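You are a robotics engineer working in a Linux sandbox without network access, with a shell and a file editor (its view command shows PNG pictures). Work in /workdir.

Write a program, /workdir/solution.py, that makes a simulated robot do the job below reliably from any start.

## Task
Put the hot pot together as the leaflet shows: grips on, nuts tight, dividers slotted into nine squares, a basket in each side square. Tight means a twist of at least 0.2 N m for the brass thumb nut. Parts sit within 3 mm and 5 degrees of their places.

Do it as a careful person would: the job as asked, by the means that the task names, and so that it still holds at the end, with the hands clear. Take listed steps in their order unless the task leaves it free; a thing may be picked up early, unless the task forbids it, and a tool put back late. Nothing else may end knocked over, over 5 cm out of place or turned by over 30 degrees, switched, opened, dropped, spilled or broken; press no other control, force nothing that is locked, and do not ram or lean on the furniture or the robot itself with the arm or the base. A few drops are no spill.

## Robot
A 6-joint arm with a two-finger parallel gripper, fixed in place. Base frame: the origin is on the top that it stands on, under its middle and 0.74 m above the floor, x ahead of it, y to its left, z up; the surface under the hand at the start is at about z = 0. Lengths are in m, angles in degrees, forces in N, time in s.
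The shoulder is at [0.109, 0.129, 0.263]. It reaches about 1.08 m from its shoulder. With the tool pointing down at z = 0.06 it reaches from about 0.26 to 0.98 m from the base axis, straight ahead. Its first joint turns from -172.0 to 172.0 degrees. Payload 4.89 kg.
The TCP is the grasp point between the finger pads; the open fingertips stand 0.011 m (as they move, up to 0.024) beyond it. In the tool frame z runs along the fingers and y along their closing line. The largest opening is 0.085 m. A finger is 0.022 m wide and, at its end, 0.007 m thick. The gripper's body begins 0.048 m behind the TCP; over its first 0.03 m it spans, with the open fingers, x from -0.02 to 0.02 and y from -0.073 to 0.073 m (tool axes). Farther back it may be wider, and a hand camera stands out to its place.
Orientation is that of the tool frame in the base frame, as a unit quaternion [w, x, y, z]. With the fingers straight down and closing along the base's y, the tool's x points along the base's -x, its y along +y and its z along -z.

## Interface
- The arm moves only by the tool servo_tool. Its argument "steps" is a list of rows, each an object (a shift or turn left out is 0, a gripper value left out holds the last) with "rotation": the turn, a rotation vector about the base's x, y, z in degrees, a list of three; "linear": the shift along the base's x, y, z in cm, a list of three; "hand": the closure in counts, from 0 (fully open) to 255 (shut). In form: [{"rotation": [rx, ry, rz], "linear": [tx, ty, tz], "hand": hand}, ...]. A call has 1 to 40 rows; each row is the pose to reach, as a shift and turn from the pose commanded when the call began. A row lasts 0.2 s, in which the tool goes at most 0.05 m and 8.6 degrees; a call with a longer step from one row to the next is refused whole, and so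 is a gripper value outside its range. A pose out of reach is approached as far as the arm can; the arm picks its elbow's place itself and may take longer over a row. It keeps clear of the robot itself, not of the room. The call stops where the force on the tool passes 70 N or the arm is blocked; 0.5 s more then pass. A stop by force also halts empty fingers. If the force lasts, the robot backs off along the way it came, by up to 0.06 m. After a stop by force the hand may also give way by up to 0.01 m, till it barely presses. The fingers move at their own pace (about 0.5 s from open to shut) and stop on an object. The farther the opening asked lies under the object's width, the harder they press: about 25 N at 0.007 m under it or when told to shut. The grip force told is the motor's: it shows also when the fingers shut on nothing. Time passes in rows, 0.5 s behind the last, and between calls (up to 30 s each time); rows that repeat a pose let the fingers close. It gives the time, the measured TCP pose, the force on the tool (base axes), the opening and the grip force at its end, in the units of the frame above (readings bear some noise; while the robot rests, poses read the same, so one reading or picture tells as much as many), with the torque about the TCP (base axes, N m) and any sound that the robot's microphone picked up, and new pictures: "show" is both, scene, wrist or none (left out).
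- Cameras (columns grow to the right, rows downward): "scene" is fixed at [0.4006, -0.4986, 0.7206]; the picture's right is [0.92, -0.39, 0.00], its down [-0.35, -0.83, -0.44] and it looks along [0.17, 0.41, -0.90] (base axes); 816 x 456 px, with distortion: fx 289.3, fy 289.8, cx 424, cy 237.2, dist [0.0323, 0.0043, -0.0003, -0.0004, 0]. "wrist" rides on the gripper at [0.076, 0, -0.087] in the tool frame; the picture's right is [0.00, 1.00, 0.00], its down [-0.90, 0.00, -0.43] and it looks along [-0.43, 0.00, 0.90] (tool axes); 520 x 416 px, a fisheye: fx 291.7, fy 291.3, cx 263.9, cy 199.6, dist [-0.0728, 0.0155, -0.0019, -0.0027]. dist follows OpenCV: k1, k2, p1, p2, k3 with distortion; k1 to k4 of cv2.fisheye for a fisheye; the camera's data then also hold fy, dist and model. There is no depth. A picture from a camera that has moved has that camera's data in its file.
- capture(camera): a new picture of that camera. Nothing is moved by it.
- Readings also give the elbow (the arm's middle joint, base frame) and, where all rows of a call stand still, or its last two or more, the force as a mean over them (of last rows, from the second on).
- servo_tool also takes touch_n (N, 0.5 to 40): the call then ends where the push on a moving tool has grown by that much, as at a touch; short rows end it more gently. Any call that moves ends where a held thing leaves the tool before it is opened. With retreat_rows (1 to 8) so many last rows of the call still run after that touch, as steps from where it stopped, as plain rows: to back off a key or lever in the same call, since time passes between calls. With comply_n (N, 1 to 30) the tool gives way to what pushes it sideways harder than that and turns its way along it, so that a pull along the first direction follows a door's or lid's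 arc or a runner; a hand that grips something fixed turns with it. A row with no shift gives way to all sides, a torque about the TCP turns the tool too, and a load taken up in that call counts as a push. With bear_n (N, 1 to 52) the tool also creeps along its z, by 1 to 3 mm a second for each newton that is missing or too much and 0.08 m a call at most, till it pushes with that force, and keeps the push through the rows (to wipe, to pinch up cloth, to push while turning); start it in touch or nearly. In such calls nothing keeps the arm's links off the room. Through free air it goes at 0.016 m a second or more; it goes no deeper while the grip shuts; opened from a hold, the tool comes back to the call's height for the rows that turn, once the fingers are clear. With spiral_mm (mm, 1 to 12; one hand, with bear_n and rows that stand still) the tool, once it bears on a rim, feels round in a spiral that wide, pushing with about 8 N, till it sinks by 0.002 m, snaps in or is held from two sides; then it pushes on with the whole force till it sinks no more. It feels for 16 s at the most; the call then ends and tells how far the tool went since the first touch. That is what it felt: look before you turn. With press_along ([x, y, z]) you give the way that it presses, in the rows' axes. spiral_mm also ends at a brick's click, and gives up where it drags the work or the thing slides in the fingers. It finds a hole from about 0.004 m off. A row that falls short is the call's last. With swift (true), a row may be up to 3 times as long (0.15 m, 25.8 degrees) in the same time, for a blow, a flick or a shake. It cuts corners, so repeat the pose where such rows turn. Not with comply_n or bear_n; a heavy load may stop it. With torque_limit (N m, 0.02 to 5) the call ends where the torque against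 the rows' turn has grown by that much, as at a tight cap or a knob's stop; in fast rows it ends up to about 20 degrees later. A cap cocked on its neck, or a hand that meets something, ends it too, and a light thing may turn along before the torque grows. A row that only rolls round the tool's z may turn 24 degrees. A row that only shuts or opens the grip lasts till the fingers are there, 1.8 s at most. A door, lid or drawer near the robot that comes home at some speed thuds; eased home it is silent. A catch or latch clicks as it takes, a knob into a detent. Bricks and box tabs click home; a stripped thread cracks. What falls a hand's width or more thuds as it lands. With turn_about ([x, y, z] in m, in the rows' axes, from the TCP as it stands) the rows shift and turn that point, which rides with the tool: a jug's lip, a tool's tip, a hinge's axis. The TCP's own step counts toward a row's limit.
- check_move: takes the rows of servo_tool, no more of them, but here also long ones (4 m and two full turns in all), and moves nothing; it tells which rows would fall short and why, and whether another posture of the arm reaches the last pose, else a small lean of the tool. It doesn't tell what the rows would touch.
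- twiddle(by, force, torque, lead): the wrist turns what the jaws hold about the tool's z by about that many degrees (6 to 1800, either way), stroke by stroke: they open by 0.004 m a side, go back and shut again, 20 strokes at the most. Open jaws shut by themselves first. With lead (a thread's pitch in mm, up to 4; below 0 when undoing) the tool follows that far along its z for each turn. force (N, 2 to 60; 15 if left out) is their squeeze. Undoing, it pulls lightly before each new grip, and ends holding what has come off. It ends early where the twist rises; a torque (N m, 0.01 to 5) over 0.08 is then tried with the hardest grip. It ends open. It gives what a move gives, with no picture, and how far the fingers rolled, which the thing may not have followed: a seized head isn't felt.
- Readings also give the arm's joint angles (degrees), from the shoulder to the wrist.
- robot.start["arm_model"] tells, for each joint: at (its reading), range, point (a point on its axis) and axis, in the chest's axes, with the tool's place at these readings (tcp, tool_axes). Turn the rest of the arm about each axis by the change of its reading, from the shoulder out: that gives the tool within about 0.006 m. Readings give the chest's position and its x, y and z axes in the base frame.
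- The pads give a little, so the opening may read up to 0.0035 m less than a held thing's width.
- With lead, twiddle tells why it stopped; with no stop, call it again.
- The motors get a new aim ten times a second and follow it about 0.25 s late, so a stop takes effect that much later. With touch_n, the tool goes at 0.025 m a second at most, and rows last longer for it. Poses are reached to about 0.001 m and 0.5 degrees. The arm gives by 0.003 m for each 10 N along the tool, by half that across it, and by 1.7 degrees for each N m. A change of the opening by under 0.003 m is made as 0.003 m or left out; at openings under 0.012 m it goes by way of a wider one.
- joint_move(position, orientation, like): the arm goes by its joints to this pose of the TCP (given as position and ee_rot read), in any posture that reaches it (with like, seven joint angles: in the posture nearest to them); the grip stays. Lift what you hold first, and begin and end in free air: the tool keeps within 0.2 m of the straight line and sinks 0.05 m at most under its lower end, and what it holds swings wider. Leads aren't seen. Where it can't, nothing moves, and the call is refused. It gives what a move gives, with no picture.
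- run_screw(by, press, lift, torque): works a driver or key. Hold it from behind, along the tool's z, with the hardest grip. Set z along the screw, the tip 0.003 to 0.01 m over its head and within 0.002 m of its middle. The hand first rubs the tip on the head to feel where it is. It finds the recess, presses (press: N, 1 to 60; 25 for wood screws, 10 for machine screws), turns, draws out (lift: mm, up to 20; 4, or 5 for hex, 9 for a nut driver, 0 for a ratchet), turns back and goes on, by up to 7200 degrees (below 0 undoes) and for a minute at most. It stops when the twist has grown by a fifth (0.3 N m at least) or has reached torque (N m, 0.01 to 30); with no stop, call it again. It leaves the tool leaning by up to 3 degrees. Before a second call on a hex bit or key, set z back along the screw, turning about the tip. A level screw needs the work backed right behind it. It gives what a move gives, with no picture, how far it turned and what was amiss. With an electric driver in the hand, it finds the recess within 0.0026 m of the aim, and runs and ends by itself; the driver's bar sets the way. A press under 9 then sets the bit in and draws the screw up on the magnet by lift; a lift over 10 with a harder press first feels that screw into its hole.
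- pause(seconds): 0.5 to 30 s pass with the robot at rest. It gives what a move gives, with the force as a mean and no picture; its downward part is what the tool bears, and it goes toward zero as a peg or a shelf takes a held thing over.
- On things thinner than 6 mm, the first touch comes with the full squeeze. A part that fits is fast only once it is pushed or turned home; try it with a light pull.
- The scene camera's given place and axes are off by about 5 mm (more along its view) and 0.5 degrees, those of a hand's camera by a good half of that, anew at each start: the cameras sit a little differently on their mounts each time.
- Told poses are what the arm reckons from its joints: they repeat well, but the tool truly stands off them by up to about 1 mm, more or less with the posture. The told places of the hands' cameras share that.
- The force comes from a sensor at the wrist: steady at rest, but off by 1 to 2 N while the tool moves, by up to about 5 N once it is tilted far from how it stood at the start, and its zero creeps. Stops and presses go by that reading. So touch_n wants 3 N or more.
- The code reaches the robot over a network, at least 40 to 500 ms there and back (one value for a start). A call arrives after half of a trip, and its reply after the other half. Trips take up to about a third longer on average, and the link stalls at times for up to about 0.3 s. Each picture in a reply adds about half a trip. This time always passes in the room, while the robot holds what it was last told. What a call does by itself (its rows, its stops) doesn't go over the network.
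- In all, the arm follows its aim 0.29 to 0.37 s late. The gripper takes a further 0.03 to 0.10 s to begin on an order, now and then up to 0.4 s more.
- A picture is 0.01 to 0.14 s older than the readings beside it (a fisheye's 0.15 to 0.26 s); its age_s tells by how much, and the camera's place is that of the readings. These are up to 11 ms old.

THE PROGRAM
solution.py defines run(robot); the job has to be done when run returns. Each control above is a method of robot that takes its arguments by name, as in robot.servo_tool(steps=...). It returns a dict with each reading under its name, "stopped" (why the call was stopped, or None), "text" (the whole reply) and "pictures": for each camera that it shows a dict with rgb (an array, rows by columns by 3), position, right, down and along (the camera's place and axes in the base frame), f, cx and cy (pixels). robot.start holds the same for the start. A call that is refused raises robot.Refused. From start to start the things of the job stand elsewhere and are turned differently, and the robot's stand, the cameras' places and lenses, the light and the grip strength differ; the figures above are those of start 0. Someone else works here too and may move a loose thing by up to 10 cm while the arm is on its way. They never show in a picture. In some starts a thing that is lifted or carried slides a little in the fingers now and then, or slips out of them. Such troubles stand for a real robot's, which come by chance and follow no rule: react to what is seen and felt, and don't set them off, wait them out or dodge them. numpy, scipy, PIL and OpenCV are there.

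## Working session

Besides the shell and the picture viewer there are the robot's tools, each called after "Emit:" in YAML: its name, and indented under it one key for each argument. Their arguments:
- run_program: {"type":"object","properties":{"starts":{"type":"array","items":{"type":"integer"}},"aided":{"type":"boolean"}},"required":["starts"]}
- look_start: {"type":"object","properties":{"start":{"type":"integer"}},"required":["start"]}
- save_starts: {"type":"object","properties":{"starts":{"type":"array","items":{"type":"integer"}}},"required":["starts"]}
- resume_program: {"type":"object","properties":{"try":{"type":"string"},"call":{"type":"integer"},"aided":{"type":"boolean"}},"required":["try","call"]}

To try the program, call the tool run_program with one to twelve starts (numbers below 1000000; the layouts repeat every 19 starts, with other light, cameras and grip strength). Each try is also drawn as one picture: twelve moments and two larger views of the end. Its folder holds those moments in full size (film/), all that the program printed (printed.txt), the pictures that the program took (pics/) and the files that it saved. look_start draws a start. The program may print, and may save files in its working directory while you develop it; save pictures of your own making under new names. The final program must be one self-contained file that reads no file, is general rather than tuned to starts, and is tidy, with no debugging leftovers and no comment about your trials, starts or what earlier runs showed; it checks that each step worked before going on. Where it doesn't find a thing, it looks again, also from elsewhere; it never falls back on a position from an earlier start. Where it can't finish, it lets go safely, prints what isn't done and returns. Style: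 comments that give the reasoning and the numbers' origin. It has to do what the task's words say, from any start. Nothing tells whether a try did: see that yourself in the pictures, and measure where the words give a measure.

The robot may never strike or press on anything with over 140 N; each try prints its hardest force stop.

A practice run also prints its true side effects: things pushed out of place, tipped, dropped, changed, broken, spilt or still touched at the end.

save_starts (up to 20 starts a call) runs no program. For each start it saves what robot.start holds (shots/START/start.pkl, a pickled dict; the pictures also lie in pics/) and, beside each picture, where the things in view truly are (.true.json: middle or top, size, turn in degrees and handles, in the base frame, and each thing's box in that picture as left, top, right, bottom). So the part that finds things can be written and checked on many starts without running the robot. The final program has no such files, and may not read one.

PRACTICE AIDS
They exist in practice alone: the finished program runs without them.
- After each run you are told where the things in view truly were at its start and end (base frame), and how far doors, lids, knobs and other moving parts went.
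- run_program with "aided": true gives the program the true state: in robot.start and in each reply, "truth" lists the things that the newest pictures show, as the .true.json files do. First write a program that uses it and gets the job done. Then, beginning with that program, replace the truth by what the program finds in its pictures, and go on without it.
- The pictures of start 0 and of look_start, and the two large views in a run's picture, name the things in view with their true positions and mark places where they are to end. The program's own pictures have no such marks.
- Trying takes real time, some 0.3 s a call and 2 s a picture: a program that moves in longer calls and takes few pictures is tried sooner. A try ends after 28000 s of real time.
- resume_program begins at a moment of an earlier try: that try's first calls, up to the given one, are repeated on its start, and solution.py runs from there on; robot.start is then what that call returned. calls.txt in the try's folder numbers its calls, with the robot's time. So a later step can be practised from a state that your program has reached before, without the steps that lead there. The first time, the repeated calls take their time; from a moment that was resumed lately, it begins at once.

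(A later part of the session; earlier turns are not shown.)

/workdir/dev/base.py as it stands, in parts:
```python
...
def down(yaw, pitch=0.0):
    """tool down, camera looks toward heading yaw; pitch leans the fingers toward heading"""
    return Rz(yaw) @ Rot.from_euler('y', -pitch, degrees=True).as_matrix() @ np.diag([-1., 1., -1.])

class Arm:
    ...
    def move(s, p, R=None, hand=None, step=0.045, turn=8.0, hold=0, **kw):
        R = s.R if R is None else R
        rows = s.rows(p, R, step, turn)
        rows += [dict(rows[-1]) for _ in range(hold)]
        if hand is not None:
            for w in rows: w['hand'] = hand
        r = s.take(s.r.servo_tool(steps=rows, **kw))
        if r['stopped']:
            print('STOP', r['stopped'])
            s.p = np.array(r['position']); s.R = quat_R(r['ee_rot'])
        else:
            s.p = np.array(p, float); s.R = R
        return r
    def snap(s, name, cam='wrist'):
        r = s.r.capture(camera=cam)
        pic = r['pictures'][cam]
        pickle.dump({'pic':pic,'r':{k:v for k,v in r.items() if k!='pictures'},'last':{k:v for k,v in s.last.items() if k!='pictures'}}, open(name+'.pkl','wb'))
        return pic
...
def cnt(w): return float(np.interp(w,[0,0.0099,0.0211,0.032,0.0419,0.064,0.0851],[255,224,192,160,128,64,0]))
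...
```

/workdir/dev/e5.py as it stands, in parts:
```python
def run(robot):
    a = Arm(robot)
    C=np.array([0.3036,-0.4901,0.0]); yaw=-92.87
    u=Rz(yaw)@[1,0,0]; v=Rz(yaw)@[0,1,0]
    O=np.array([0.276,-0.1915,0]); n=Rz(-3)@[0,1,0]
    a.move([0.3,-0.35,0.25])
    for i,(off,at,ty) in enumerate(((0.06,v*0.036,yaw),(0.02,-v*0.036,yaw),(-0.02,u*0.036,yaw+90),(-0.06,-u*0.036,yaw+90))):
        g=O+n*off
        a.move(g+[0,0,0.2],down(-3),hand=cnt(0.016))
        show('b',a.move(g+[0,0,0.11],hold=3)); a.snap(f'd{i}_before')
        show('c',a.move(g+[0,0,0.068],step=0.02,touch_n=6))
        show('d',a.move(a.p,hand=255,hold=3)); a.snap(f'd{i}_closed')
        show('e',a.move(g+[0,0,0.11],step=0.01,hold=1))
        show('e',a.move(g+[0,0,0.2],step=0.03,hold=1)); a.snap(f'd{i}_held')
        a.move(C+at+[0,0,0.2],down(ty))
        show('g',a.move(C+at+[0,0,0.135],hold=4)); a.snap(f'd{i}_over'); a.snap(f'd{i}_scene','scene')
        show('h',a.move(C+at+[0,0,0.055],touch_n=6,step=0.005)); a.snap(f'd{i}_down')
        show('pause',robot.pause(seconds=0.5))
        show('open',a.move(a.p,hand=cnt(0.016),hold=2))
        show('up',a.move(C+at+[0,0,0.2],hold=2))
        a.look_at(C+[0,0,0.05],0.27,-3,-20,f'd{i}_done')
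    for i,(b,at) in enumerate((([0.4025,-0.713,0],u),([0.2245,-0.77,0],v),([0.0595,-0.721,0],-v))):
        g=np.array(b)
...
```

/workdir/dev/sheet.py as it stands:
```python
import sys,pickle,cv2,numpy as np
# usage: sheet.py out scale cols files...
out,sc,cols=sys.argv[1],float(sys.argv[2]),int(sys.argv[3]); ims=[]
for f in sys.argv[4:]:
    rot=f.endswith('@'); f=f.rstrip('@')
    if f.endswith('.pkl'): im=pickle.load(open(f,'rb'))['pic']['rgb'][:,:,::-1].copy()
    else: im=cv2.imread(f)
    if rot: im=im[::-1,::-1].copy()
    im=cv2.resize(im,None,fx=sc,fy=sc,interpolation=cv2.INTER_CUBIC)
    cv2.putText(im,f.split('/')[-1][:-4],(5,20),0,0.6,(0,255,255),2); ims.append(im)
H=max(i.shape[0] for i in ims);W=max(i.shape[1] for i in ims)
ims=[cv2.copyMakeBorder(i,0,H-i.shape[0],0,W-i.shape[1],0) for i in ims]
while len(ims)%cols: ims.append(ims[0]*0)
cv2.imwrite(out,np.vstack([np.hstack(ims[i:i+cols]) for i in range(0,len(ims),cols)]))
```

```bash
cd /workdir; R=runs/007_start3; head -30 $R/printed.txt | cut -c1-330; cat runs/007_start3/calls.txt | head -30
```

```text
b 4.9 [0.2791, -0.1319, 0.1189] [0.001, 0.023, 1.0, 0.002] F [-0.7, 0.4, 0.8] T [-0.07, -0.1, 0.0] op 0.016 0.0 None {'out of reach, approached as far as the arm can': "row 3 (row 3: the arm would meet the robot's body; short by 0.009 m and 0.0 degrees)"}
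c 5.8 [0.2791, -0.1318, 0.1189] [0.002, 0.023, 1.0, 0.001] F [-0.5, 0.1, 0.7] T [-0.03, -0.08, 0.0] op 0.016 0.0 None {'out of reach, approached as far as the arm can': "row 1 (row 1: the arm would meet the robot's body; short by 0.014 m and 0.0 degrees)"}
d 7.5 [0.2791, -0.1318, 0.1189] [0.002, 0.028, 1.0, 0.001] F [-0.7, 0.4, 0.9] T [-0.08, -0.08, 0.01] op 0.0 19.3 None {'mean force': [-0.72, 0.2, 0.91]}
e 9.4 [0.279, -0.1314, 0.1604] [0.002, 0.028, 1.0, 0.001] F [-0.4, 0.0, -0.4] T [0.01, -0.06, -0.03] op 0.0 19.2 None {}
e 11.1 [0.2787, -0.1307, 0.2502] [0.002, 0.028, 1.0, 0.001] F [-0.8, -0.4, -0.5] T [0.04, -0.11, -0.02] op 0.0 19.1 None {}
g 16.0 [0.3396, -0.4918, 0.1857] [0.001, 0.724, 0.69, 0.0] F [0.2, -0.1, 1.4] T [0.01, 0.04, 0.01] op 0.0 18.6 None {'mean force': [0.07, -0.08, 0.68]}
h 20.3 [0.3397, -0.4923, 0.1053] [0.0, 0.724, 0.69, 0.0] F [-0.6, 0.2, 0.9] T [-0.03, -0.08, 0.02] op 0.0 19.2 None {}
pause 21.4 [0.3397, -0.4923, 0.1056] [0.001, 0.724, 0.69, 0.0] F [-0.7, -0.1, 0.5] T [0.02, -0.09, 0.03] op 0.0 19.9 None {'mean force': [-0.49, 0.07, 0.83]}
open 22.9 [0.3397, -0.4923, 0.1055] [0.001, 0.724, 0.69, 0.0] F [-0.4, -0.1, 0.8] T [0.01, -0.04, 0.03] op 0.016 0.1 None {'mean force': [-0.46, 0.07, 0.87]}
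up 24.7 [0.3395, -0.4918, 0.2507] [0.001, 0.724, 0.69, 0.0] F [-0.5, -0.2, 0.0] T [0.02, -0.08, 0.0] op 0.016 0.1 None {'mean force': [-0.48, 0.44, 0.7]}
b 32.1 [0.2768, -0.171, 0.1605] [0.0, 0.025, 1.0, -0.001] F [-0.3, 0.1, 0.9] T [0.0, -0.06, 0.0] op 0.016 0.0 None {'mean force': [-0.44, -0.24, 0.63]}
c 34.6 [0.277, -0.1713, 0.1188] [0.0, 0.025, 1.0, -0.001] F [0.2, -0.2, 0.6] T [0.04, 0.02, 0.01] op 0.016 0.1 None {}
d 36.2 [0.277, -0.1713, 0.1188] [0.0, 0.025, 1.0, -0.001] F [-0.2, 0.0, 0.6] T [0.0, -0.03, 0.02] op 0.0 20.2 None {'mean force': [-0.17, 0.09, 0.42]}
e 38.1 [0.277, -0.1712, 0.1602] [0.0, 0.025, 1.0, -0.001] F [-0.4, 0.6, 0.2] T [-0.08, -0.04, 0.0] op 0.0 19.9 None {}
e 39.8 [0.2769, -0.1708, 0.2506] [0.0, 0.025, 1.0, -0.001] F [-0.5, 0.2, 0.3] T [-0.04, -0.08, 0.01] op 0.0 20.4 None {}
g 44.8 [0.2672, -0.4884, 0.1862] [-0.003, 0.725, 0.689, 0.001] F [-0.5, 0.1, 0.6] T [0.0, -0.07, -0.02] op 0.0 19.6 None {'mean force': [-0.42, 0.03, 0.32]}
h 49.0 [0.2671, -0.4879, 0.1052] [-0.003, 0.725, 0.689, 0.001] F [0.0, -0.5, 0.7] T [0.1, 0.01, 0.02] op 0.0 20.7 None {}
pause 50.2 [0.2671, -0.4879, 0.1055] [-0.003, 0.725, 0.689, 0.001] F [-0.1, -0.2, 0.5] T [0.04, 0.01, 0.02] op 0.0 20.7 None {'mean force': [-0.03, -0.39, 0.65]}
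open 51.6 [0.267, -0.4878, 0.1055] [0.0, 0.725, 0.689, -0.002] F [-0.1, -0.6, 0.5] T [0.11, -0.03, 0.01] op 0.016 0.0 None {'mean force': [-0.05, -0.69, 0.61]}
up 53.5 [0.2675, -0.4878, 0.251] [-0.002, 0.725, 0.689, -0.001] F [-0.5, 0.5, 0.3] T [-0.09, -0.1, -0.02] op 0.016 0.2 None {'mean force': [-0.37, 0.77, 0.6]}
b 60.8 [0.275, -0.2108, 0.1612] [-0.001, 0.025, 1.0, 0.001] F [-1.0, 0.6, 0.7] T [-0.08, -0.15, 0.0] op 0.016 0.0 None {'mean force': [-0.57, 0.25, 0.33]}
c 63.2 [0.2751, -0.211, 0.119] [-0.001, 0.023, 1.0, 0.002] F [-0.4, -0.1, 0.8] T [0.01, -0.07, 0.01] op 0.016 0.1 None {}
d 64.9 [0.2751, -0.211, 0.119] [-0.001, 0.029, 1.0, 0.002] F [-0.3, -0.8, 0.3] T [0.09, -0.06, 0.02] op 0.0 20.1 None {'mean force': [-0.37, -0.17, 0.59]}
e 66.8 [0.2751, -0.2107, 0.1603] [-0.001, 0.028, 1.0, 0.002] F [-0.8, 0.1, -0.5] T [-0.01, -0.12, -0.04] op 0.0 20.0 None {}
e 68.5 [0.2747, -0.2111, 0.2509] [-0.001, 0.029, 1.0, 0.002] F [-0.2, 0.5, -0.4] T [-0.05, -0.03, -0.02] op 0.0 19.8 None {}
g 72.8 [0.3015, -0.526, 0.1861] [0.002, 0.024, 1.0, 0.0] F [0.0, 0.4, 0.4] T [-0.07, 0.01, -0.01] op 0.0 20.1 None {'mean force': [0.16, 0.09, 0.21]}
h 77.0 [0.3018, -0.5257, 0.1059] [0.002, 0.024, 1.0, 0.0] F [-0.2, 0.0, 0.9] T [0.01, -0.03, 0.0] op 0.0 20.2 None {}
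pause 78.2 [0.3018, -0.5257, 0.106] [0.002, 0.024, 1.0, 0.0] F [-0.1, -0.2, 1.0] T [0.03, -0.02, 0.0] op 0.0 20.1 None {'mean force': [-0.05, 0.16, 1.23]}
open 79.6 [0.3018, -0.5257, 0.1059] [0.002, 0.024, 1.0, 0.0] F [0.5, 0.2, 1.3] T [-0.02, 0.06, 0.01] op 0.016 0.0 None {'mean force': [-0.01, 0.14, 1.22]}
up 81.5 [0.3015, -0.5255, 0.2504] [0.002, 0.024, 1.0, 0.0] F [0.1, -0.1, 0.0] T [0.01, 0.02, -0.01] op 0.016 0.1 None {'mean force': [0.01, 0.55, 0.49]}
1 1.6 s servo_tool
2 3.6 s servo_tool
3 4.9 s servo_tool
4 4.9 s capture
5 5.8 s servo_tool
6 7.5 s servo_tool
7 7.5 s capture
8 9.4 s servo_tool
9 11.1 s servo_tool
10 11.1 s capture
11 14.2 s servo_tool
12 16.0 s servo_tool
13 16.1 s capture
14 16.2 s capture
15 20.3 s servo_tool
16 20.3 s capture
17 21.4 s pause
18 22.9 s servo_tool
19 24.7 s servo_tool
20 28.0 s servo_tool
21 28.0 s capture
22 30.3 s servo_tool
23 32.1 s servo_tool
24 32.2 s capture
25 34.6 s servo_tool
26 36.2 s servo_tool
27 36.3 s capture
28 38.1 s servo_tool
29 39.8 s servo_tool
30 39.9 s capture
```

```bash
cd /workdir; cat > dev/e6.py <<'EOF'
import time
def run(robot):
    a = Arm(robot)
    a.move([0.35,-0.3,0.25],down(-70))
    def chk(p,yaw,pitch=0,R=None,show=False):
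        R=down(yaw,pitch) if R is None else R
        rows=[]
        y0=-70
        for f,z in ((0.5,0.25),(1,0.25),(1,p[2])):
            Rk=down(y0+(yaw-y0)*f,pitch*f); q=a.p+(np.array(p)-a.p)*f; q[2]=z
            rv=Rot.from_matrix(Rk@a.R.T).as_rotvec(degrees=True)
            rows.append({'linear':list((q-a.p)*100),'rotation':list(rv)})
        r=robot.check_move(steps=rows)
        return r
    t=time.time()
    r=chk([0.279,-0.131,0.068],-3); print(r)
    r=chk([0.279,-0.131,0.068],-183); print(r)
    for p,y in (([0.261,-0.105,0.068],24),([0.261,-0.105,0.068],-156),([0.277,-0.142,0.068],24),([0.277,-0.142,0.068],-156),([0.327,0.089,0.068],83),([0.327,0.089,0.068],-97),([0.298,-0.181,0.068],19),([0.298,-0.181,0.068],-161),
                ([0.308,0.072,0.105],0),([0.258,0.155,0.027],0),([0.258,0.155,0.027],90),([0.258,0.155,0.027],-90),([0.258,0.155,0.027],-140),([0.267,-0.236,0.027],-32),([0.267,-0.236,0.027],-212)):
        print(p,y,chk(p,y)['text'].replace('\n',' | '))
    for pitch in (0,10,20,25,30,35,40):
        print(pitch,chk([1.004,-0.384,0.027],-22,pitch)['text'].replace('\n',' | '))
    print(time.time()-t)
    print(robot.pause(seconds=0.5)['text'])
EOF
cat dev/base.py dev/e6.py > solution.py
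```

```text
(no output)
```

Emit:
run_program:
  starts: [3]

```text
start 3: the program ran to its end; ended at 5 s after 26 calls; force stops 0; side effects: none; picture: runs/008_start3/film.png
truly, at the start (base frame, m): hot pot middle [0.303, -0.489, 0.042], turned -93.0 degrees; divider middle [0.279, -0.131, 0.039], turned -3.0 degrees; divider middle [0.277, -0.171, 0.039], turned -3.0 degrees; divider middle [0.275, -0.211, 0.039], turned -3.0 degrees; divider middle [0.273, -0.251, 0.039], turned -3.0 degrees; dipping basket middle [0.47, -0.878, 0.055], turned -160.0 degrees; dipping basket middle [0.059, -0.72, 0.055], turned 114.0 degrees; dipping basket middle [0.402, -0.712, 0.055], turned 48.0 degrees; dipping basket middle [0.224, -0.769, 0.055], turned 94.0 degrees; wooden grip middle [0.12, -0.596, 0.007], turned 59.0 degrees; wooden grip middle [0.338, -0.981, 0.007], turned -143.0 degrees; brass thumb nut middle [0.178, -0.879, 0.007], turned 33.0 degrees; brass thumb nut middle [0.358, -0.872, 0.007], turned 176.0 degrees; leaflet middle [0.583, -0.55, 0.133], turned -83.0 degrees
truly, at the end (base frame, m): hot pot middle [0.303, -0.489, 0.042], turned -93.0 degrees; divider middle [0.279, -0.131, 0.039], turned -3.0 degrees; divider middle [0.277, -0.171, 0.039], turned -3.0 degrees; divider middle [0.275, -0.211, 0.039], turned -3.0 degrees; divider middle [0.273, -0.251, 0.039], turned -3.0 degrees; dipping basket middle [0.47, -0.878, 0.055], turned -160.0 degrees; dipping basket middle [0.059, -0.72, 0.055], turned 114.0 degrees; dipping basket middle [0.402, -0.712, 0.055], turned 48.0 degrees; dipping basket middle [0.224, -0.769, 0.055], turned 94.0 degrees; wooden grip middle [0.12, -0.596, 0.007], turned 59.0 degrees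; wooden grip middle [0.338, -0.981, 0.007], turned -143.0 degrees; brass thumb nut middle [0.178, -0.879, 0.007], turned 33.0 degrees; brass thumb nut middle [0.358, -0.872, 0.007], turned 176.0 degrees; divider rack middle [0.276, -0.191, 0.014], turned -93.0 degrees; leaflet middle [0.583, -0.55, 0.133], turned -83.0 degrees
here; it does with the tool turned by [14.0, 6.0, 0.0] degrees about the base axes)
[0.327, 0.089, 0.068] 83 every row is in reach
[0.327, 0.089, 0.068] -97 every row is in reach
[0.298, -0.181, 0.068] 19 every row is in reach
[0.298, -0.181, 0.068] -161 every row is in reach
[0.308, 0.072, 0.105] 0 would fall short: row 3 (row 3: the arm would meet the robot's body; short by 0.009 m and 0.0 degrees; no clear posture reaches the last pose from here; it does with the tool turned by [-15.0, 0.0, 0.0] degrees about the base axes)
[0.258, 0.155, 0.027] 0 would fall short: row 3 (row 3: the arm would meet the robot's body; short by 0.098 m and 0.0 degrees; another posture of the arm reaches the last pose)
[0.258, 0.155, 0.027] 90 would fall short: row 3 (row 3: the arm would meet the robot's body; short by 0.098 m and 0.0 degrees; another posture of the arm reaches the last pose)
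[0.258, 0.155, 0.027] -90 would fall short: row 3 (row 3: the arm would meet the robot's body; short by 0.098 m and 0.0 degrees; another posture of the arm reaches the last pose)
[0.258, 0.155, 0.027] -140 would fall short: row 3 (row 3: the arm would meet the robot's body; short by 0.098 m and 0.0 degrees; another posture of the arm reaches the last pose)
[0.267, -0.236, 0.027] -32 every row is in reach
[0.267, -0.236, 0.027] -212 every row is in reach
0 would fall short: row 2, 3 (row 2: joint 3 at its end (1 is at the shoulder); short by 0.129 m and 9.0 degrees; no clear posture reaches the last pose from here)
10 would fall short: row 2, 3 (row 2: joint 3 at its end (1 is at the shoulder); short by 0.086 m and 7.0 degrees; no clear posture reaches the last pose from here)
20 would fall short: row 2, 3 (row 2: joint 3 at its end (1 is at the shoulder); short by 0.041 m and 3.0 degrees; no clear posture reaches the last pose from here)
25 would fall short: row 2, 3 (row 2: joint 3 at its end (1 is at the shoulder); short by 0.018 m and 1.0 degrees; another posture of the arm reaches the last pose)
30 every row is in reach
35 every row is in reach
40 every row is in reach
2.684392213821411
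clock: 4.9
position: [0.3496, -0.2998, 0.2498]
ee_rot: [-0.001, 0.572, 0.82, 0.001]
ft_force: [-0.5, -0.6, 0.6]
mean force: [-0.56, -0.39, 0.5]
ft_torque: [0.08, -0.07, 0.01]
opening: 0.0851
grip_force: 0.0
joint angles: [-64.7, -6.2, 0.0, 125.7, 119.4, 90.0, 5.1]
elbow: [0.0471, 0.045, 0.6861]
chest position: [-0.0002, 0.0001, 0.2628]
chest axes: [[1.0, 0.0, 0.0], [0.0, 1.0, 0.0], [0.0, 0.0, 1.0]]
```

```bash
cd /workdir; cat runs/008_start3/printed.txt | cut -c1-700
```

```text
{'stopped': None, 'text': "would fall short: row 3 (row 3: the arm would meet the robot's body; short by 0.051 m and 0.0 degrees; no clear posture reaches the last pose from here; it does with the tool turned by [-15.0, 1.0, 0.0] degrees about the base axes)", 'would fall short': "row 3 (row 3: the arm would meet the robot's body; short by 0.051 m and 0.0 degrees; no clear posture reaches the last pose from here; it does with the tool turned by [-15.0, 1.0, 0.0] degrees about the base axes)", 'pictures': {}}
{'stopped': None, 'text': "would fall short: row 3 (row 3: the arm would meet the robot's body; short by 0.051 m and 0.0 degrees; no clear posture reaches the last pose from here; it does with the tool turned by [15.0, -1.0, 0.0] degrees about the base axes)", 'would fall short': "row 3 (row 3: the arm would meet the robot's body; short by 0.051 m and 0.0 degrees; no clear posture reaches the last pose from here; it does with the tool turned by [15.0, -1.0, 0.0] degrees about the base axes)", 'pictures': {}}
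[0.261, -0.105, 0.068] 24 would fall short: row 3 (row 3: the arm would meet the robot's body; short by 0.084 m and 0.0 degrees; another posture of the arm reaches the last pose)
[0.261, -0.105, 0.068] -156 would fall short: row 3 (row 3: the arm would meet the robot's body; short by 0.084 m and 0.0 degrees; another posture of the arm reaches the last pose)
[0.277, -0.142, 0.068] 24 would fall short: row 3 (row 3: the arm would meet the robot's body; short by 0.044 m and 0.0 degrees; no clear posture reaches the last pose from here; it does with the tool turned by [-14.0, -6.0, 0.0] degrees about the base axes)
[0.277, -0.142, 0.068] -156 would fall short: row 3 (row 3: the arm would meet the robot's body; short by 0.044 m and 0.0 degrees; no clear posture reaches the last pose from here; it does with the tool turned by [14.0, 6.0, 0.0] degrees about the base axes)
[0.327, 0.089, 0.068] 83 every row is in reach
[0.327, 0.089, 0.068] -97 every row is in reach
[0.298, -0.181, 0.068] 19 every row is in reach
[0.298, -0.181, 0.068] -161 every row is in reach
[0.308, 0.072, 0.105] 0 would fall short: row 3 (row 3: the arm would meet the robot's body; short by 0.009 m and 0.0 degrees; no clear posture reaches the last pose from here; it does with the tool turned by [-15.0, 0.0, 0.0] degrees about the base axes)
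[0.258, 0.155, 0.027] 0 would fall short: row 3 (row 3: the arm would meet the robot's body; short by 0.098 m and 0.0 degrees; another posture of the arm reaches the last pose)
[0.258, 0.155, 0.027] 90 would fall short: row 3 (row 3: the arm would meet the robot's body; short by 0.098 m and 0.0 degrees; another posture of the arm reaches the last pose)
[0.258, 0.155, 0.027] -90 would fall short: row 3 (row 3: the arm would meet the robot's body; short by 0.098 m and 0.0 degrees; another posture of the arm reaches the last pose)
[0.258, 0.155, 0.027] -140 would fall short: row 3 (row 3: the arm would meet the robot's body; short by 0.098 m and 0.0 degrees; another posture of the arm reaches the last pose)
[0.267, -0.236, 0.027] -32 every row is in reach
[0.267, -0.236, 0.027] -212 every row is in reach
0 would fall short: row 2, 3 (row 2: joint 3 at its end (1 is at the shoulder); short by 0.129 m and 9.0 degrees; no clear posture reaches the last pose from here)
10 would fall short: row 2, 3 (row 2: joint 3 at its end (1 is at the shoulder); short by 0.086 m and 7.0 degrees; no clear posture reaches the last pose from here)
20 would fall short: row 2, 3 (row 2: joint 3 at its end (1 is at the shoulder); short by 0.041 m and 3.0 degrees; no clear posture reaches the last pose from here)
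25 would fall short: row 2, 3 (row 2: joint 3 at its end (1 is at the shoulder); short by 0.018 m and 1.0 degrees; another posture of the arm reaches the last pose)
30 every row is in reach
35 every row is in reach
40 every row is in reach
2.684392213821411
clock: 4.9
position: [0.3496, -0.2998, 0.2498]
ee_rot: [-0.001, 0.572, 0.82, 0.001]
ft_force: [-0.5, -0.6, 0.6]
mean force: [-0.56, -0.39, 0.5]
ft_torque: [0.08, -0.07, 0.01]
opening: 0.0851
grip_force: 0.0
joint angles: [-64.7, -6.2, 0.0, 125.7, 119.4, 90.0, 5.1]
elbow: [0.0471, 0.045, 0.6861]
chest position: [-0.0002, 0.0001, 0.2628]
chest axes: [[1.0, 0.0, 0.0], [0.0, 1.0, 0.0], [0.0, 0.0, 1.0]]
```

```bash
cd /workdir; python3 - <<'EOF'
s=open('dev/base.py').read()
s=s.replace("if r['stopped']:\n            print('STOP', r['stopped'])","if r['stopped'] or 'out of reach' in r['text']:\n            print('STOP', r['stopped'], 'out of reach' in r['text'])")
open('dev/base.py','w').write(s)
s=open('dev/e5.py').read()
s=s.replace("down(-3),hand","down(-3,-20),hand").replace("down(ty))","down(ty,-20))").replace("g+[0,0,0.068]","g+[0,0,0.066]")
s=s.replace("    a.move([0.3,-0.35,0.25])\n","""    a.move([0.16,-0.66,0.25])
    sc=robot.start['pictures']['scene']
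    for k,(y,p,h) in enumerate(((-90,0,0),(-90,0,255),(0,0,0),(0,0,cnt(0.035)),(-180,0,cnt(0.016)))):
        a.move([0.40,-0.60,0.34],down(y,p),hand=h,hold=3); a.snap(f'grp{k}','scene')
    a.move([0.4,-0.5,0.34],down(-90))
    a.move([0.4,-0.5,0.4],down(-140,50),hand=0,hold=2); a.snap('boom')
    a.move([0.4,-0.5,0.34],down(-90))
    a.move([0.3,-0.35,0.25])
""")
open('dev/e5.py','w').write(s)
EOF
cat dev/base.py dev/e5.py > solution.py; python3 dev/sheet.py v/a.png 0.6 4 runs/006_start3/film/*.png
```

```text
(no output)
```

Emit:
run_program:
  starts: [3]

```text
start 3: the program ran to its end; ended at 208 s after 143 calls; force stops 0; side effects: none; picture: runs/009_start3/film.png
truly, at the start (base frame, m): hot pot middle [0.303, -0.489, 0.042], turned -93.0 degrees; divider middle [0.279, -0.131, 0.039], turned -3.0 degrees; divider middle [0.277, -0.171, 0.039], turned -3.0 degrees; divider middle [0.275, -0.211, 0.039], turned -3.0 degrees; divider middle [0.273, -0.251, 0.039], turned -3.0 degrees; dipping basket middle [0.47, -0.878, 0.055], turned -160.0 degrees; dipping basket middle [0.059, -0.72, 0.055], turned 114.0 degrees; dipping basket middle [0.402, -0.712, 0.055], turned 48.0 degrees; dipping basket middle [0.224, -0.769, 0.055], turned 94.0 degrees; wooden grip middle [0.12, -0.596, 0.007], turned 59.0 degrees; wooden grip middle [0.338, -0.981, 0.007], turned -143.0 degrees; brass thumb nut middle [0.178, -0.879, 0.007], turned 33.0 degrees; brass thumb nut middle [0.358, -0.872, 0.007], turned 176.0 degrees; leaflet middle [0.583, -0.55, 0.133], turned -83.0 degrees
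truly, at the end (base frame, m): hot pot middle [0.303, -0.489, 0.042], turned -93.0 degrees; divider middle [0.339, -0.492, 0.033], turned -93.0 degrees; divider middle [0.267, -0.488, 0.033], turned -93.0 degrees; divider middle [0.301, -0.526, 0.033], turned -3.0 degrees; divider middle [0.305, -0.454, 0.033], turned -3.0 degrees; dipping basket middle [0.47, -0.878, 0.055], turned -160.0 degrees; dipping basket middle [0.23, -0.486, 0.059], turned 136.0 degrees; dipping basket middle [0.299, -0.563, 0.059], turned 70.0 degrees; dipping basket middle [0.376, -0.494, 0.059], turned 117.0 degrees; wooden grip middle [0.12, -0.596, 0.007], turned 59.0 degrees; wooden grip middle [0.338, -0.981, 0.007], turned -143.0 degrees; brass thumb nut middle [0.178, -0.879, 0.007], turned 33.0 degrees; brass thumb nut middle [0.358, -0.872, 0.007], turned 176.0 degrees; leaflet middle [0.583, -0.55, 0.133], turned -83.0 degrees; divider rack middle [0.275, -0.192, 0.014], turned -93.0 degrees
e tool changed by as much as was asked; the commanded pose now lies on the row's line, as far along as the tool got False
h 180.6 [0.377, -0.4946, 0.1085] [-0.002, 0.406, 0.914, -0.001] F [0.1, 0.2, 0.9] T [-0.07, 0.01, 0.01] op 0.0157 24.2 stopped in row 17: the force on the tool changed by as much as was asked; the commanded pose now lies on the row's line, as far along as the tool got {'stopped in row 17': "the force on the tool changed by as much as was asked; the commanded pose now lies on the row's line, as far along as the tool got"}
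open 182.2 [0.377, -0.4945, 0.1084] [-0.002, 0.406, 0.914, -0.001] F [0.1, 0.1, 0.3] T [-0.02, 0.03, 0.01] op 0.0294 0.0 None {'mean force': [-0.15, 0.06, 0.64]}
up 183.8 [0.3768, -0.4938, 0.2289] [-0.002, 0.406, 0.914, -0.001] F [0.1, 0.5, -0.5] T [-0.08, 0.02, -0.04] op 0.0294 0.1 None {'mean force': [-0.34, 0.19, 0.28]}
b 189.6 [0.0593, -0.7199, 0.1605] [-0.001, 0.571, 0.821, -0.002] F [0.2, 0.1, 0.2] T [-0.01, 0.04, 0.0] op 0.0454 0.1 None {'mean force': [0.09, 0.2, 0.47]}
c 190.9 [0.0593, -0.7205, 0.1047] [-0.001, 0.571, 0.821, -0.002] F [0.0, 0.0, 0.8] T [-0.02, 0.0, 0.0] op 0.0454 0.1 None {}
d 192.6 [0.0593, -0.7205, 0.1046] [-0.001, 0.571, 0.821, -0.002] F [0.2, 0.1, 1.6] T [-0.01, 0.04, -0.01] op 0.016 24.6 None {'mean force': [-0.05, 0.1, 1.55]}
e 194.7 [0.0593, -0.7199, 0.2598] [-0.001, 0.571, 0.821, -0.002] F [0.2, -0.1, -0.4] T [0.02, 0.04, -0.01] op 0.016 25.1 None {}
g 198.8 [0.23, -0.4854, 0.1854] [0.0, 0.407, 0.914, -0.001] F [0.1, -0.2, -0.2] T [0.02, 0.0, 0.0] op 0.016 24.9 None {'mean force': [0.16, -0.21, -0.68]}
STOP stopped in row 17: the force on the tool changed by as much as was asked; the commanded pose now lies on the row's line, as far along as the tool got False
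h 203.0 [0.2301, -0.486, 0.1085] [0.0, 0.407, 0.914, -0.001] F [-0.2, 0.1, 1.3] T [0.0, -0.04, 0.02] op 0.016 24.8 stopped in row 17: the force on the tool changed by as much as was asked; the commanded pose now lies on the row's line, as far along as the tool got {'stopped in row 17': "the force on the tool changed by as much as was asked; the commanded pose now lies on the row's line, as far along as the tool got"}
open 204.5 [0.2302, -0.486, 0.1085] [0.0, 0.407, 0.914, -0.001] F [-0.1, -0.1, 0.9] T [0.02, -0.03, 0.02] op 0.0294 0.0 None {'mean force': [-0.18, 0.15, 1.0]}
up 206.1 [0.23, -0.4858, 0.2288] [0.0, 0.407, 0.914, -0.001] F [-0.3, -0.2, -0.5] T [0.04, -0.02, -0.02] op 0.0294 0.1 None {'mean force': [-0.13, 0.37, 0.14]}
```

View /workdir/v/a.png

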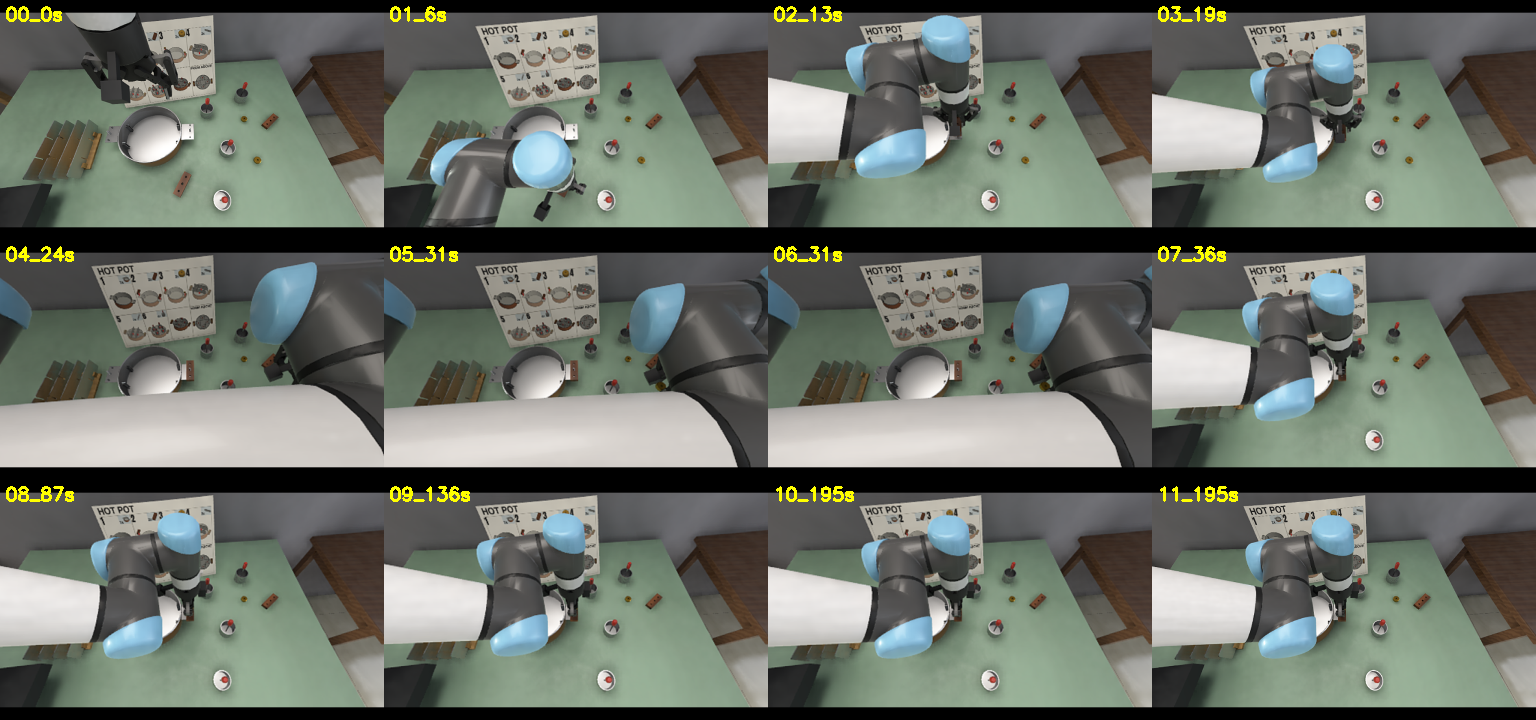

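```bash
cd /workdir; R=runs/009_start3; grep -v STOP $R/printed.txt | head -40 | cut -c1-150;  python3 dev/sheet.py v/a.png 1.0 4 $R/d0_{before,held,over,done}.pkl $R/d1_{closed,held,over,down}.pkl $R/d2_{before,held,over,down}.pkl $R/b0_{before,held,over}.pkl $R/b_done.pkl; python3 dev/sheet.py v/b.png 1.2 2 $R/grp?.pkl $R/boom.pkl
```

```text
b 35.6 [0.2787, -0.1316, 0.1097] [-0.174, 0.027, 0.984, 0.004] F [-0.2, 0.8, 1.0] T [-0.13, -0.14, 0.06] op 0.0163 0.1 None {'mean force': [0.01, 0.38
c 38.1 [0.2787, -0.1315, 0.0657] [-0.174, 0.027, 0.984, 0.005] F [0.3, 0.8, 0.5] T [-0.13, -0.03, 0.07] op 0.0163 0.1 None {}
d 39.7 [0.2787, -0.1315, 0.0658] [-0.174, 0.027, 0.984, 0.005] F [-0.7, 0.9, 1.9] T [-0.12, -0.24, 0.06] op 0.0019 19.7 None {'mean force': [0.2, 0.89
e 41.7 [0.279, -0.1309, 0.1101] [-0.174, 0.027, 0.984, 0.005] F [-0.7, 0.4, -1.0] T [-0.1, -0.12, 0.03] op 0.0019 19.3 None {}
e 43.3 [0.2784, -0.1315, 0.1996] [-0.174, 0.027, 0.984, 0.005] F [-0.3, 2.0, -1.7] T [-0.28, -0.04, 0.09] op 0.0019 18.9 None {}
g 48.3 [0.339, -0.4922, 0.1348] [-0.121, 0.713, 0.679, 0.126] F [0.1, 0.2, -0.5] T [-0.08, -0.01, 0.01] op 0.0019 18.5 None {'mean force': [0.31, 0.21
h 52.7 [0.339, -0.492, 0.0595] [-0.121, 0.713, 0.678, 0.127] F [0.4, 0.6, 1.0] T [-0.14, 0.05, 0.03] op 0.0019 18.9 stopped in row 17: the force on th
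pause 53.8 [0.339, -0.4919, 0.0595] [-0.121, 0.713, 0.678, 0.127] F [0.2, 0.1, 0.5] T [0.05, 0.0, 0.02] op 0.0019 19.3 None {'mean force': [0.27, 0.41
open 55.3 [0.339, -0.4919, 0.0595] [-0.122, 0.713, 0.679, 0.126] F [0.1, 0.4, 0.4] T [-0.08, -0.01, 0.01] op 0.016 0.0 None {'mean force': [0.22, 0.53
up 57.1 [0.3398, -0.4914, 0.2002] [-0.12, 0.713, 0.679, 0.126] F [0.3, 0.1, -0.6] T [0.01, 0.0, 0.01] op 0.016 0.0 None {'mean force': [0.2, 0.63, 0.3
b 64.6 [0.2772, -0.1712, 0.1105] [-0.17, 0.027, 0.985, 0.004] F [0.0, 0.7, 1.0] T [-0.12, -0.07, 0.04] op 0.016 0.0 None {'mean force': [0.18, 0.82, 0
c 67.1 [0.2772, -0.1714, 0.0655] [-0.171, 0.027, 0.985, 0.004] F [-0.5, 1.1, 1.0] T [-0.17, -0.15, 0.08] op 0.016 0.2 None {}
d 68.7 [0.2772, -0.1714, 0.0657] [-0.17, 0.027, 0.985, 0.004] F [0.0, 0.7, 1.5] T [-0.1, -0.06, 0.05] op 0.0019 19.5 None {'mean force': [-0.31, 1.02,
e 70.7 [0.277, -0.1712, 0.1103] [-0.17, 0.027, 0.985, 0.004] F [-0.1, 1.3, -0.8] T [-0.18, -0.04, 0.03] op 0.0019 18.7 None {}
e 72.3 [0.2772, -0.1713, 0.2005] [-0.17, 0.027, 0.985, 0.004] F [0.2, 1.0, -0.9] T [-0.14, -0.02, 0.05] op 0.0019 19.3 None {}
g 77.3 [0.2678, -0.4879, 0.1355] [-0.118, 0.713, 0.68, 0.125] F [-0.2, 0.8, -0.7] T [-0.13, -0.06, -0.01] op 0.0019 19.5 None {'mean force': [0.08, 0.
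h 81.7 [0.2675, -0.4882, 0.0597] [-0.119, 0.713, 0.68, 0.124] F [0.3, 0.6, -0.2] T [-0.19, 0.04, 0.0] op 0.0019 19.1 stopped in row 17: the force on t
pause 82.8 [0.2675, -0.4881, 0.0597] [-0.119, 0.713, 0.68, 0.124] F [-0.1, 0.8, -0.6] T [-0.18, -0.01, -0.01] op 0.0019 18.9 None {'mean force': [0.02
open 84.2 [0.2675, -0.4881, 0.0596] [-0.119, 0.713, 0.68, 0.124] F [0.0, 0.7, 0.3] T [-0.11, -0.01, 0.0] op 0.016 0.1 None {'mean force': [0.1, 0.94, 
up 86.1 [0.2682, -0.488, 0.2] [-0.119, 0.713, 0.68, 0.124] F [0.1, 1.1, 0.0] T [-0.18, -0.03, -0.02] op 0.016 0.0 None {'mean force': [0.11, 1.09, 0.4
b 93.3 [0.2754, -0.2113, 0.11] [-0.173, 0.028, 0.985, 0.007] F [-0.2, 0.0, 1.2] T [-0.03, -0.11, -0.01] op 0.016 0.0 None {'mean force': [0.05, 0.11, 
c 95.8 [0.2754, -0.2116, 0.0658] [-0.173, 0.028, 0.985, 0.007] F [-0.8, 1.4, 0.7] T [-0.19, -0.18, 0.08] op 0.016 0.1 None {}
d 97.4 [0.2754, -0.2116, 0.0658] [-0.173, 0.028, 0.985, 0.007] F [-0.5, 1.6, 1.6] T [-0.2, -0.09, 0.07] op 0.0019 19.3 None {'mean force': [-0.4, 1.43
e 99.4 [0.2752, -0.211, 0.1104] [-0.173, 0.028, 0.985, 0.007] F [0.0, 0.6, -1.0] T [-0.1, -0.04, 0.01] op 0.0019 19.1 None {}
e 101.0 [0.2753, -0.2111, 0.2005] [-0.173, 0.028, 0.985, 0.007] F [-0.2, 1.3, -1.1] T [-0.18, -0.07, 0.05] op 0.0019 19.4 None {}
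g 106.0 [0.3026, -0.5257, 0.1353] [-0.173, 0.025, 0.985, 0.005] F [-0.3, 0.6, 0.3] T [-0.1, -0.12, 0.05] op 0.0019 19.4 None {'mean force': [-0.04, 0.
h 110.4 [0.3024, -0.526, 0.0601] [-0.174, 0.026, 0.984, 0.004] F [0.4, 1.0, 1.3] T [-0.15, 0.02, 0.07] op 0.0019 19.0 stopped in row 17: the force on 
pause 111.6 [0.3024, -0.5259, 0.0601] [-0.174, 0.026, 0.984, 0.005] F [0.3, 0.7, 1.0] T [-0.14, -0.04, 0.06] op 0.0019 19.3 None {'mean force': [0.4, 
open 113.0 [0.3023, -0.5252, 0.0598] [-0.174, 0.026, 0.984, 0.004] F [0.6, 1.7, 0.9] T [-0.24, 0.01, 0.08] op 0.016 0.1 None {'mean force': [0.6, 1.18
up 114.9 [0.3021, -0.5256, 0.1999] [-0.174, 0.026, 0.984, 0.004] F [-0.1, 0.6, 0.5] T [-0.11, -0.06, 0.02] op 0.016 0.1 None {'mean force': [0.04, 0.8
b 120.7 [0.2728, -0.2521, 0.1097] [-0.173, 0.026, 0.985, 0.005] F [0.2, 0.5, 0.8] T [-0.09, -0.04, 0.05] op 0.016 0.2 None {'mean force': [0.07, 0.08,
c 123.2 [0.2727, -0.2522, 0.0663] [-0.173, 0.026, 0.985, 0.005] F [-0.1, 0.4, 1.2] T [-0.08, -0.11, 0.05] op 0.016 0.1 None {}
d 124.8 [0.2726, -0.252, 0.0661] [-0.173, 0.025, 0.985, 0.005] F [-0.4, 1.0, 1.1] T [-0.1, -0.2, 0.07] op 0.0019 19.0 None {'mean force': [-0.24, 1.08
e 126.8 [0.2723, -0.2516, 0.1098] [-0.174, 0.026, 0.984, 0.005] F [-0.9, 1.0, -1.5] T [-0.16, -0.11, 0.02] op 0.0019 19.4 None {}
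e 128.4 [0.2723, -0.2515, 0.2] [-0.174, 0.025, 0.984, 0.005] F [-0.5, 0.2, -0.2] T [-0.05, -0.14, -0.01] op 0.0019 19.1 None {}
g 132.8 [0.3055, -0.4537, 0.135] [-0.174, 0.026, 0.984, 0.005] F [-0.1, 0.5, -0.9] T [-0.08, -0.05, 0.02] op 0.0019 18.7 None {'mean force': [-0.15, 0
h 137.2 [0.3053, -0.4535, 0.0598] [-0.174, 0.026, 0.984, 0.006] F [-0.2, 0.8, 1.5] T [-0.14, -0.05, 0.04] op 0.0019 19.3 stopped in row 17: the force 
pause 138.4 [0.3053, -0.4535, 0.0598] [-0.174, 0.026, 0.984, 0.006] F [-0.4, 1.0, 1.1] T [-0.14, -0.03, 0.05] op 0.0019 19.0 None {'mean force': [0.0,
open 139.8 [0.3053, -0.4535, 0.0597] [-0.174, 0.026, 0.984, 0.006] F [0.1, 0.9, 0.5] T [-0.14, -0.02, 0.05] op 0.016 0.1 None {'mean force': [0.09, 0.
up 141.7 [0.3051, -0.4541, 0.2003] [-0.175, 0.026, 0.984, 0.005] F [-1.0, 1.0, 0.7] T [-0.16, -0.18, 0.03] op 0.016 0.1 None {'mean force': [-0.36, 1.
```

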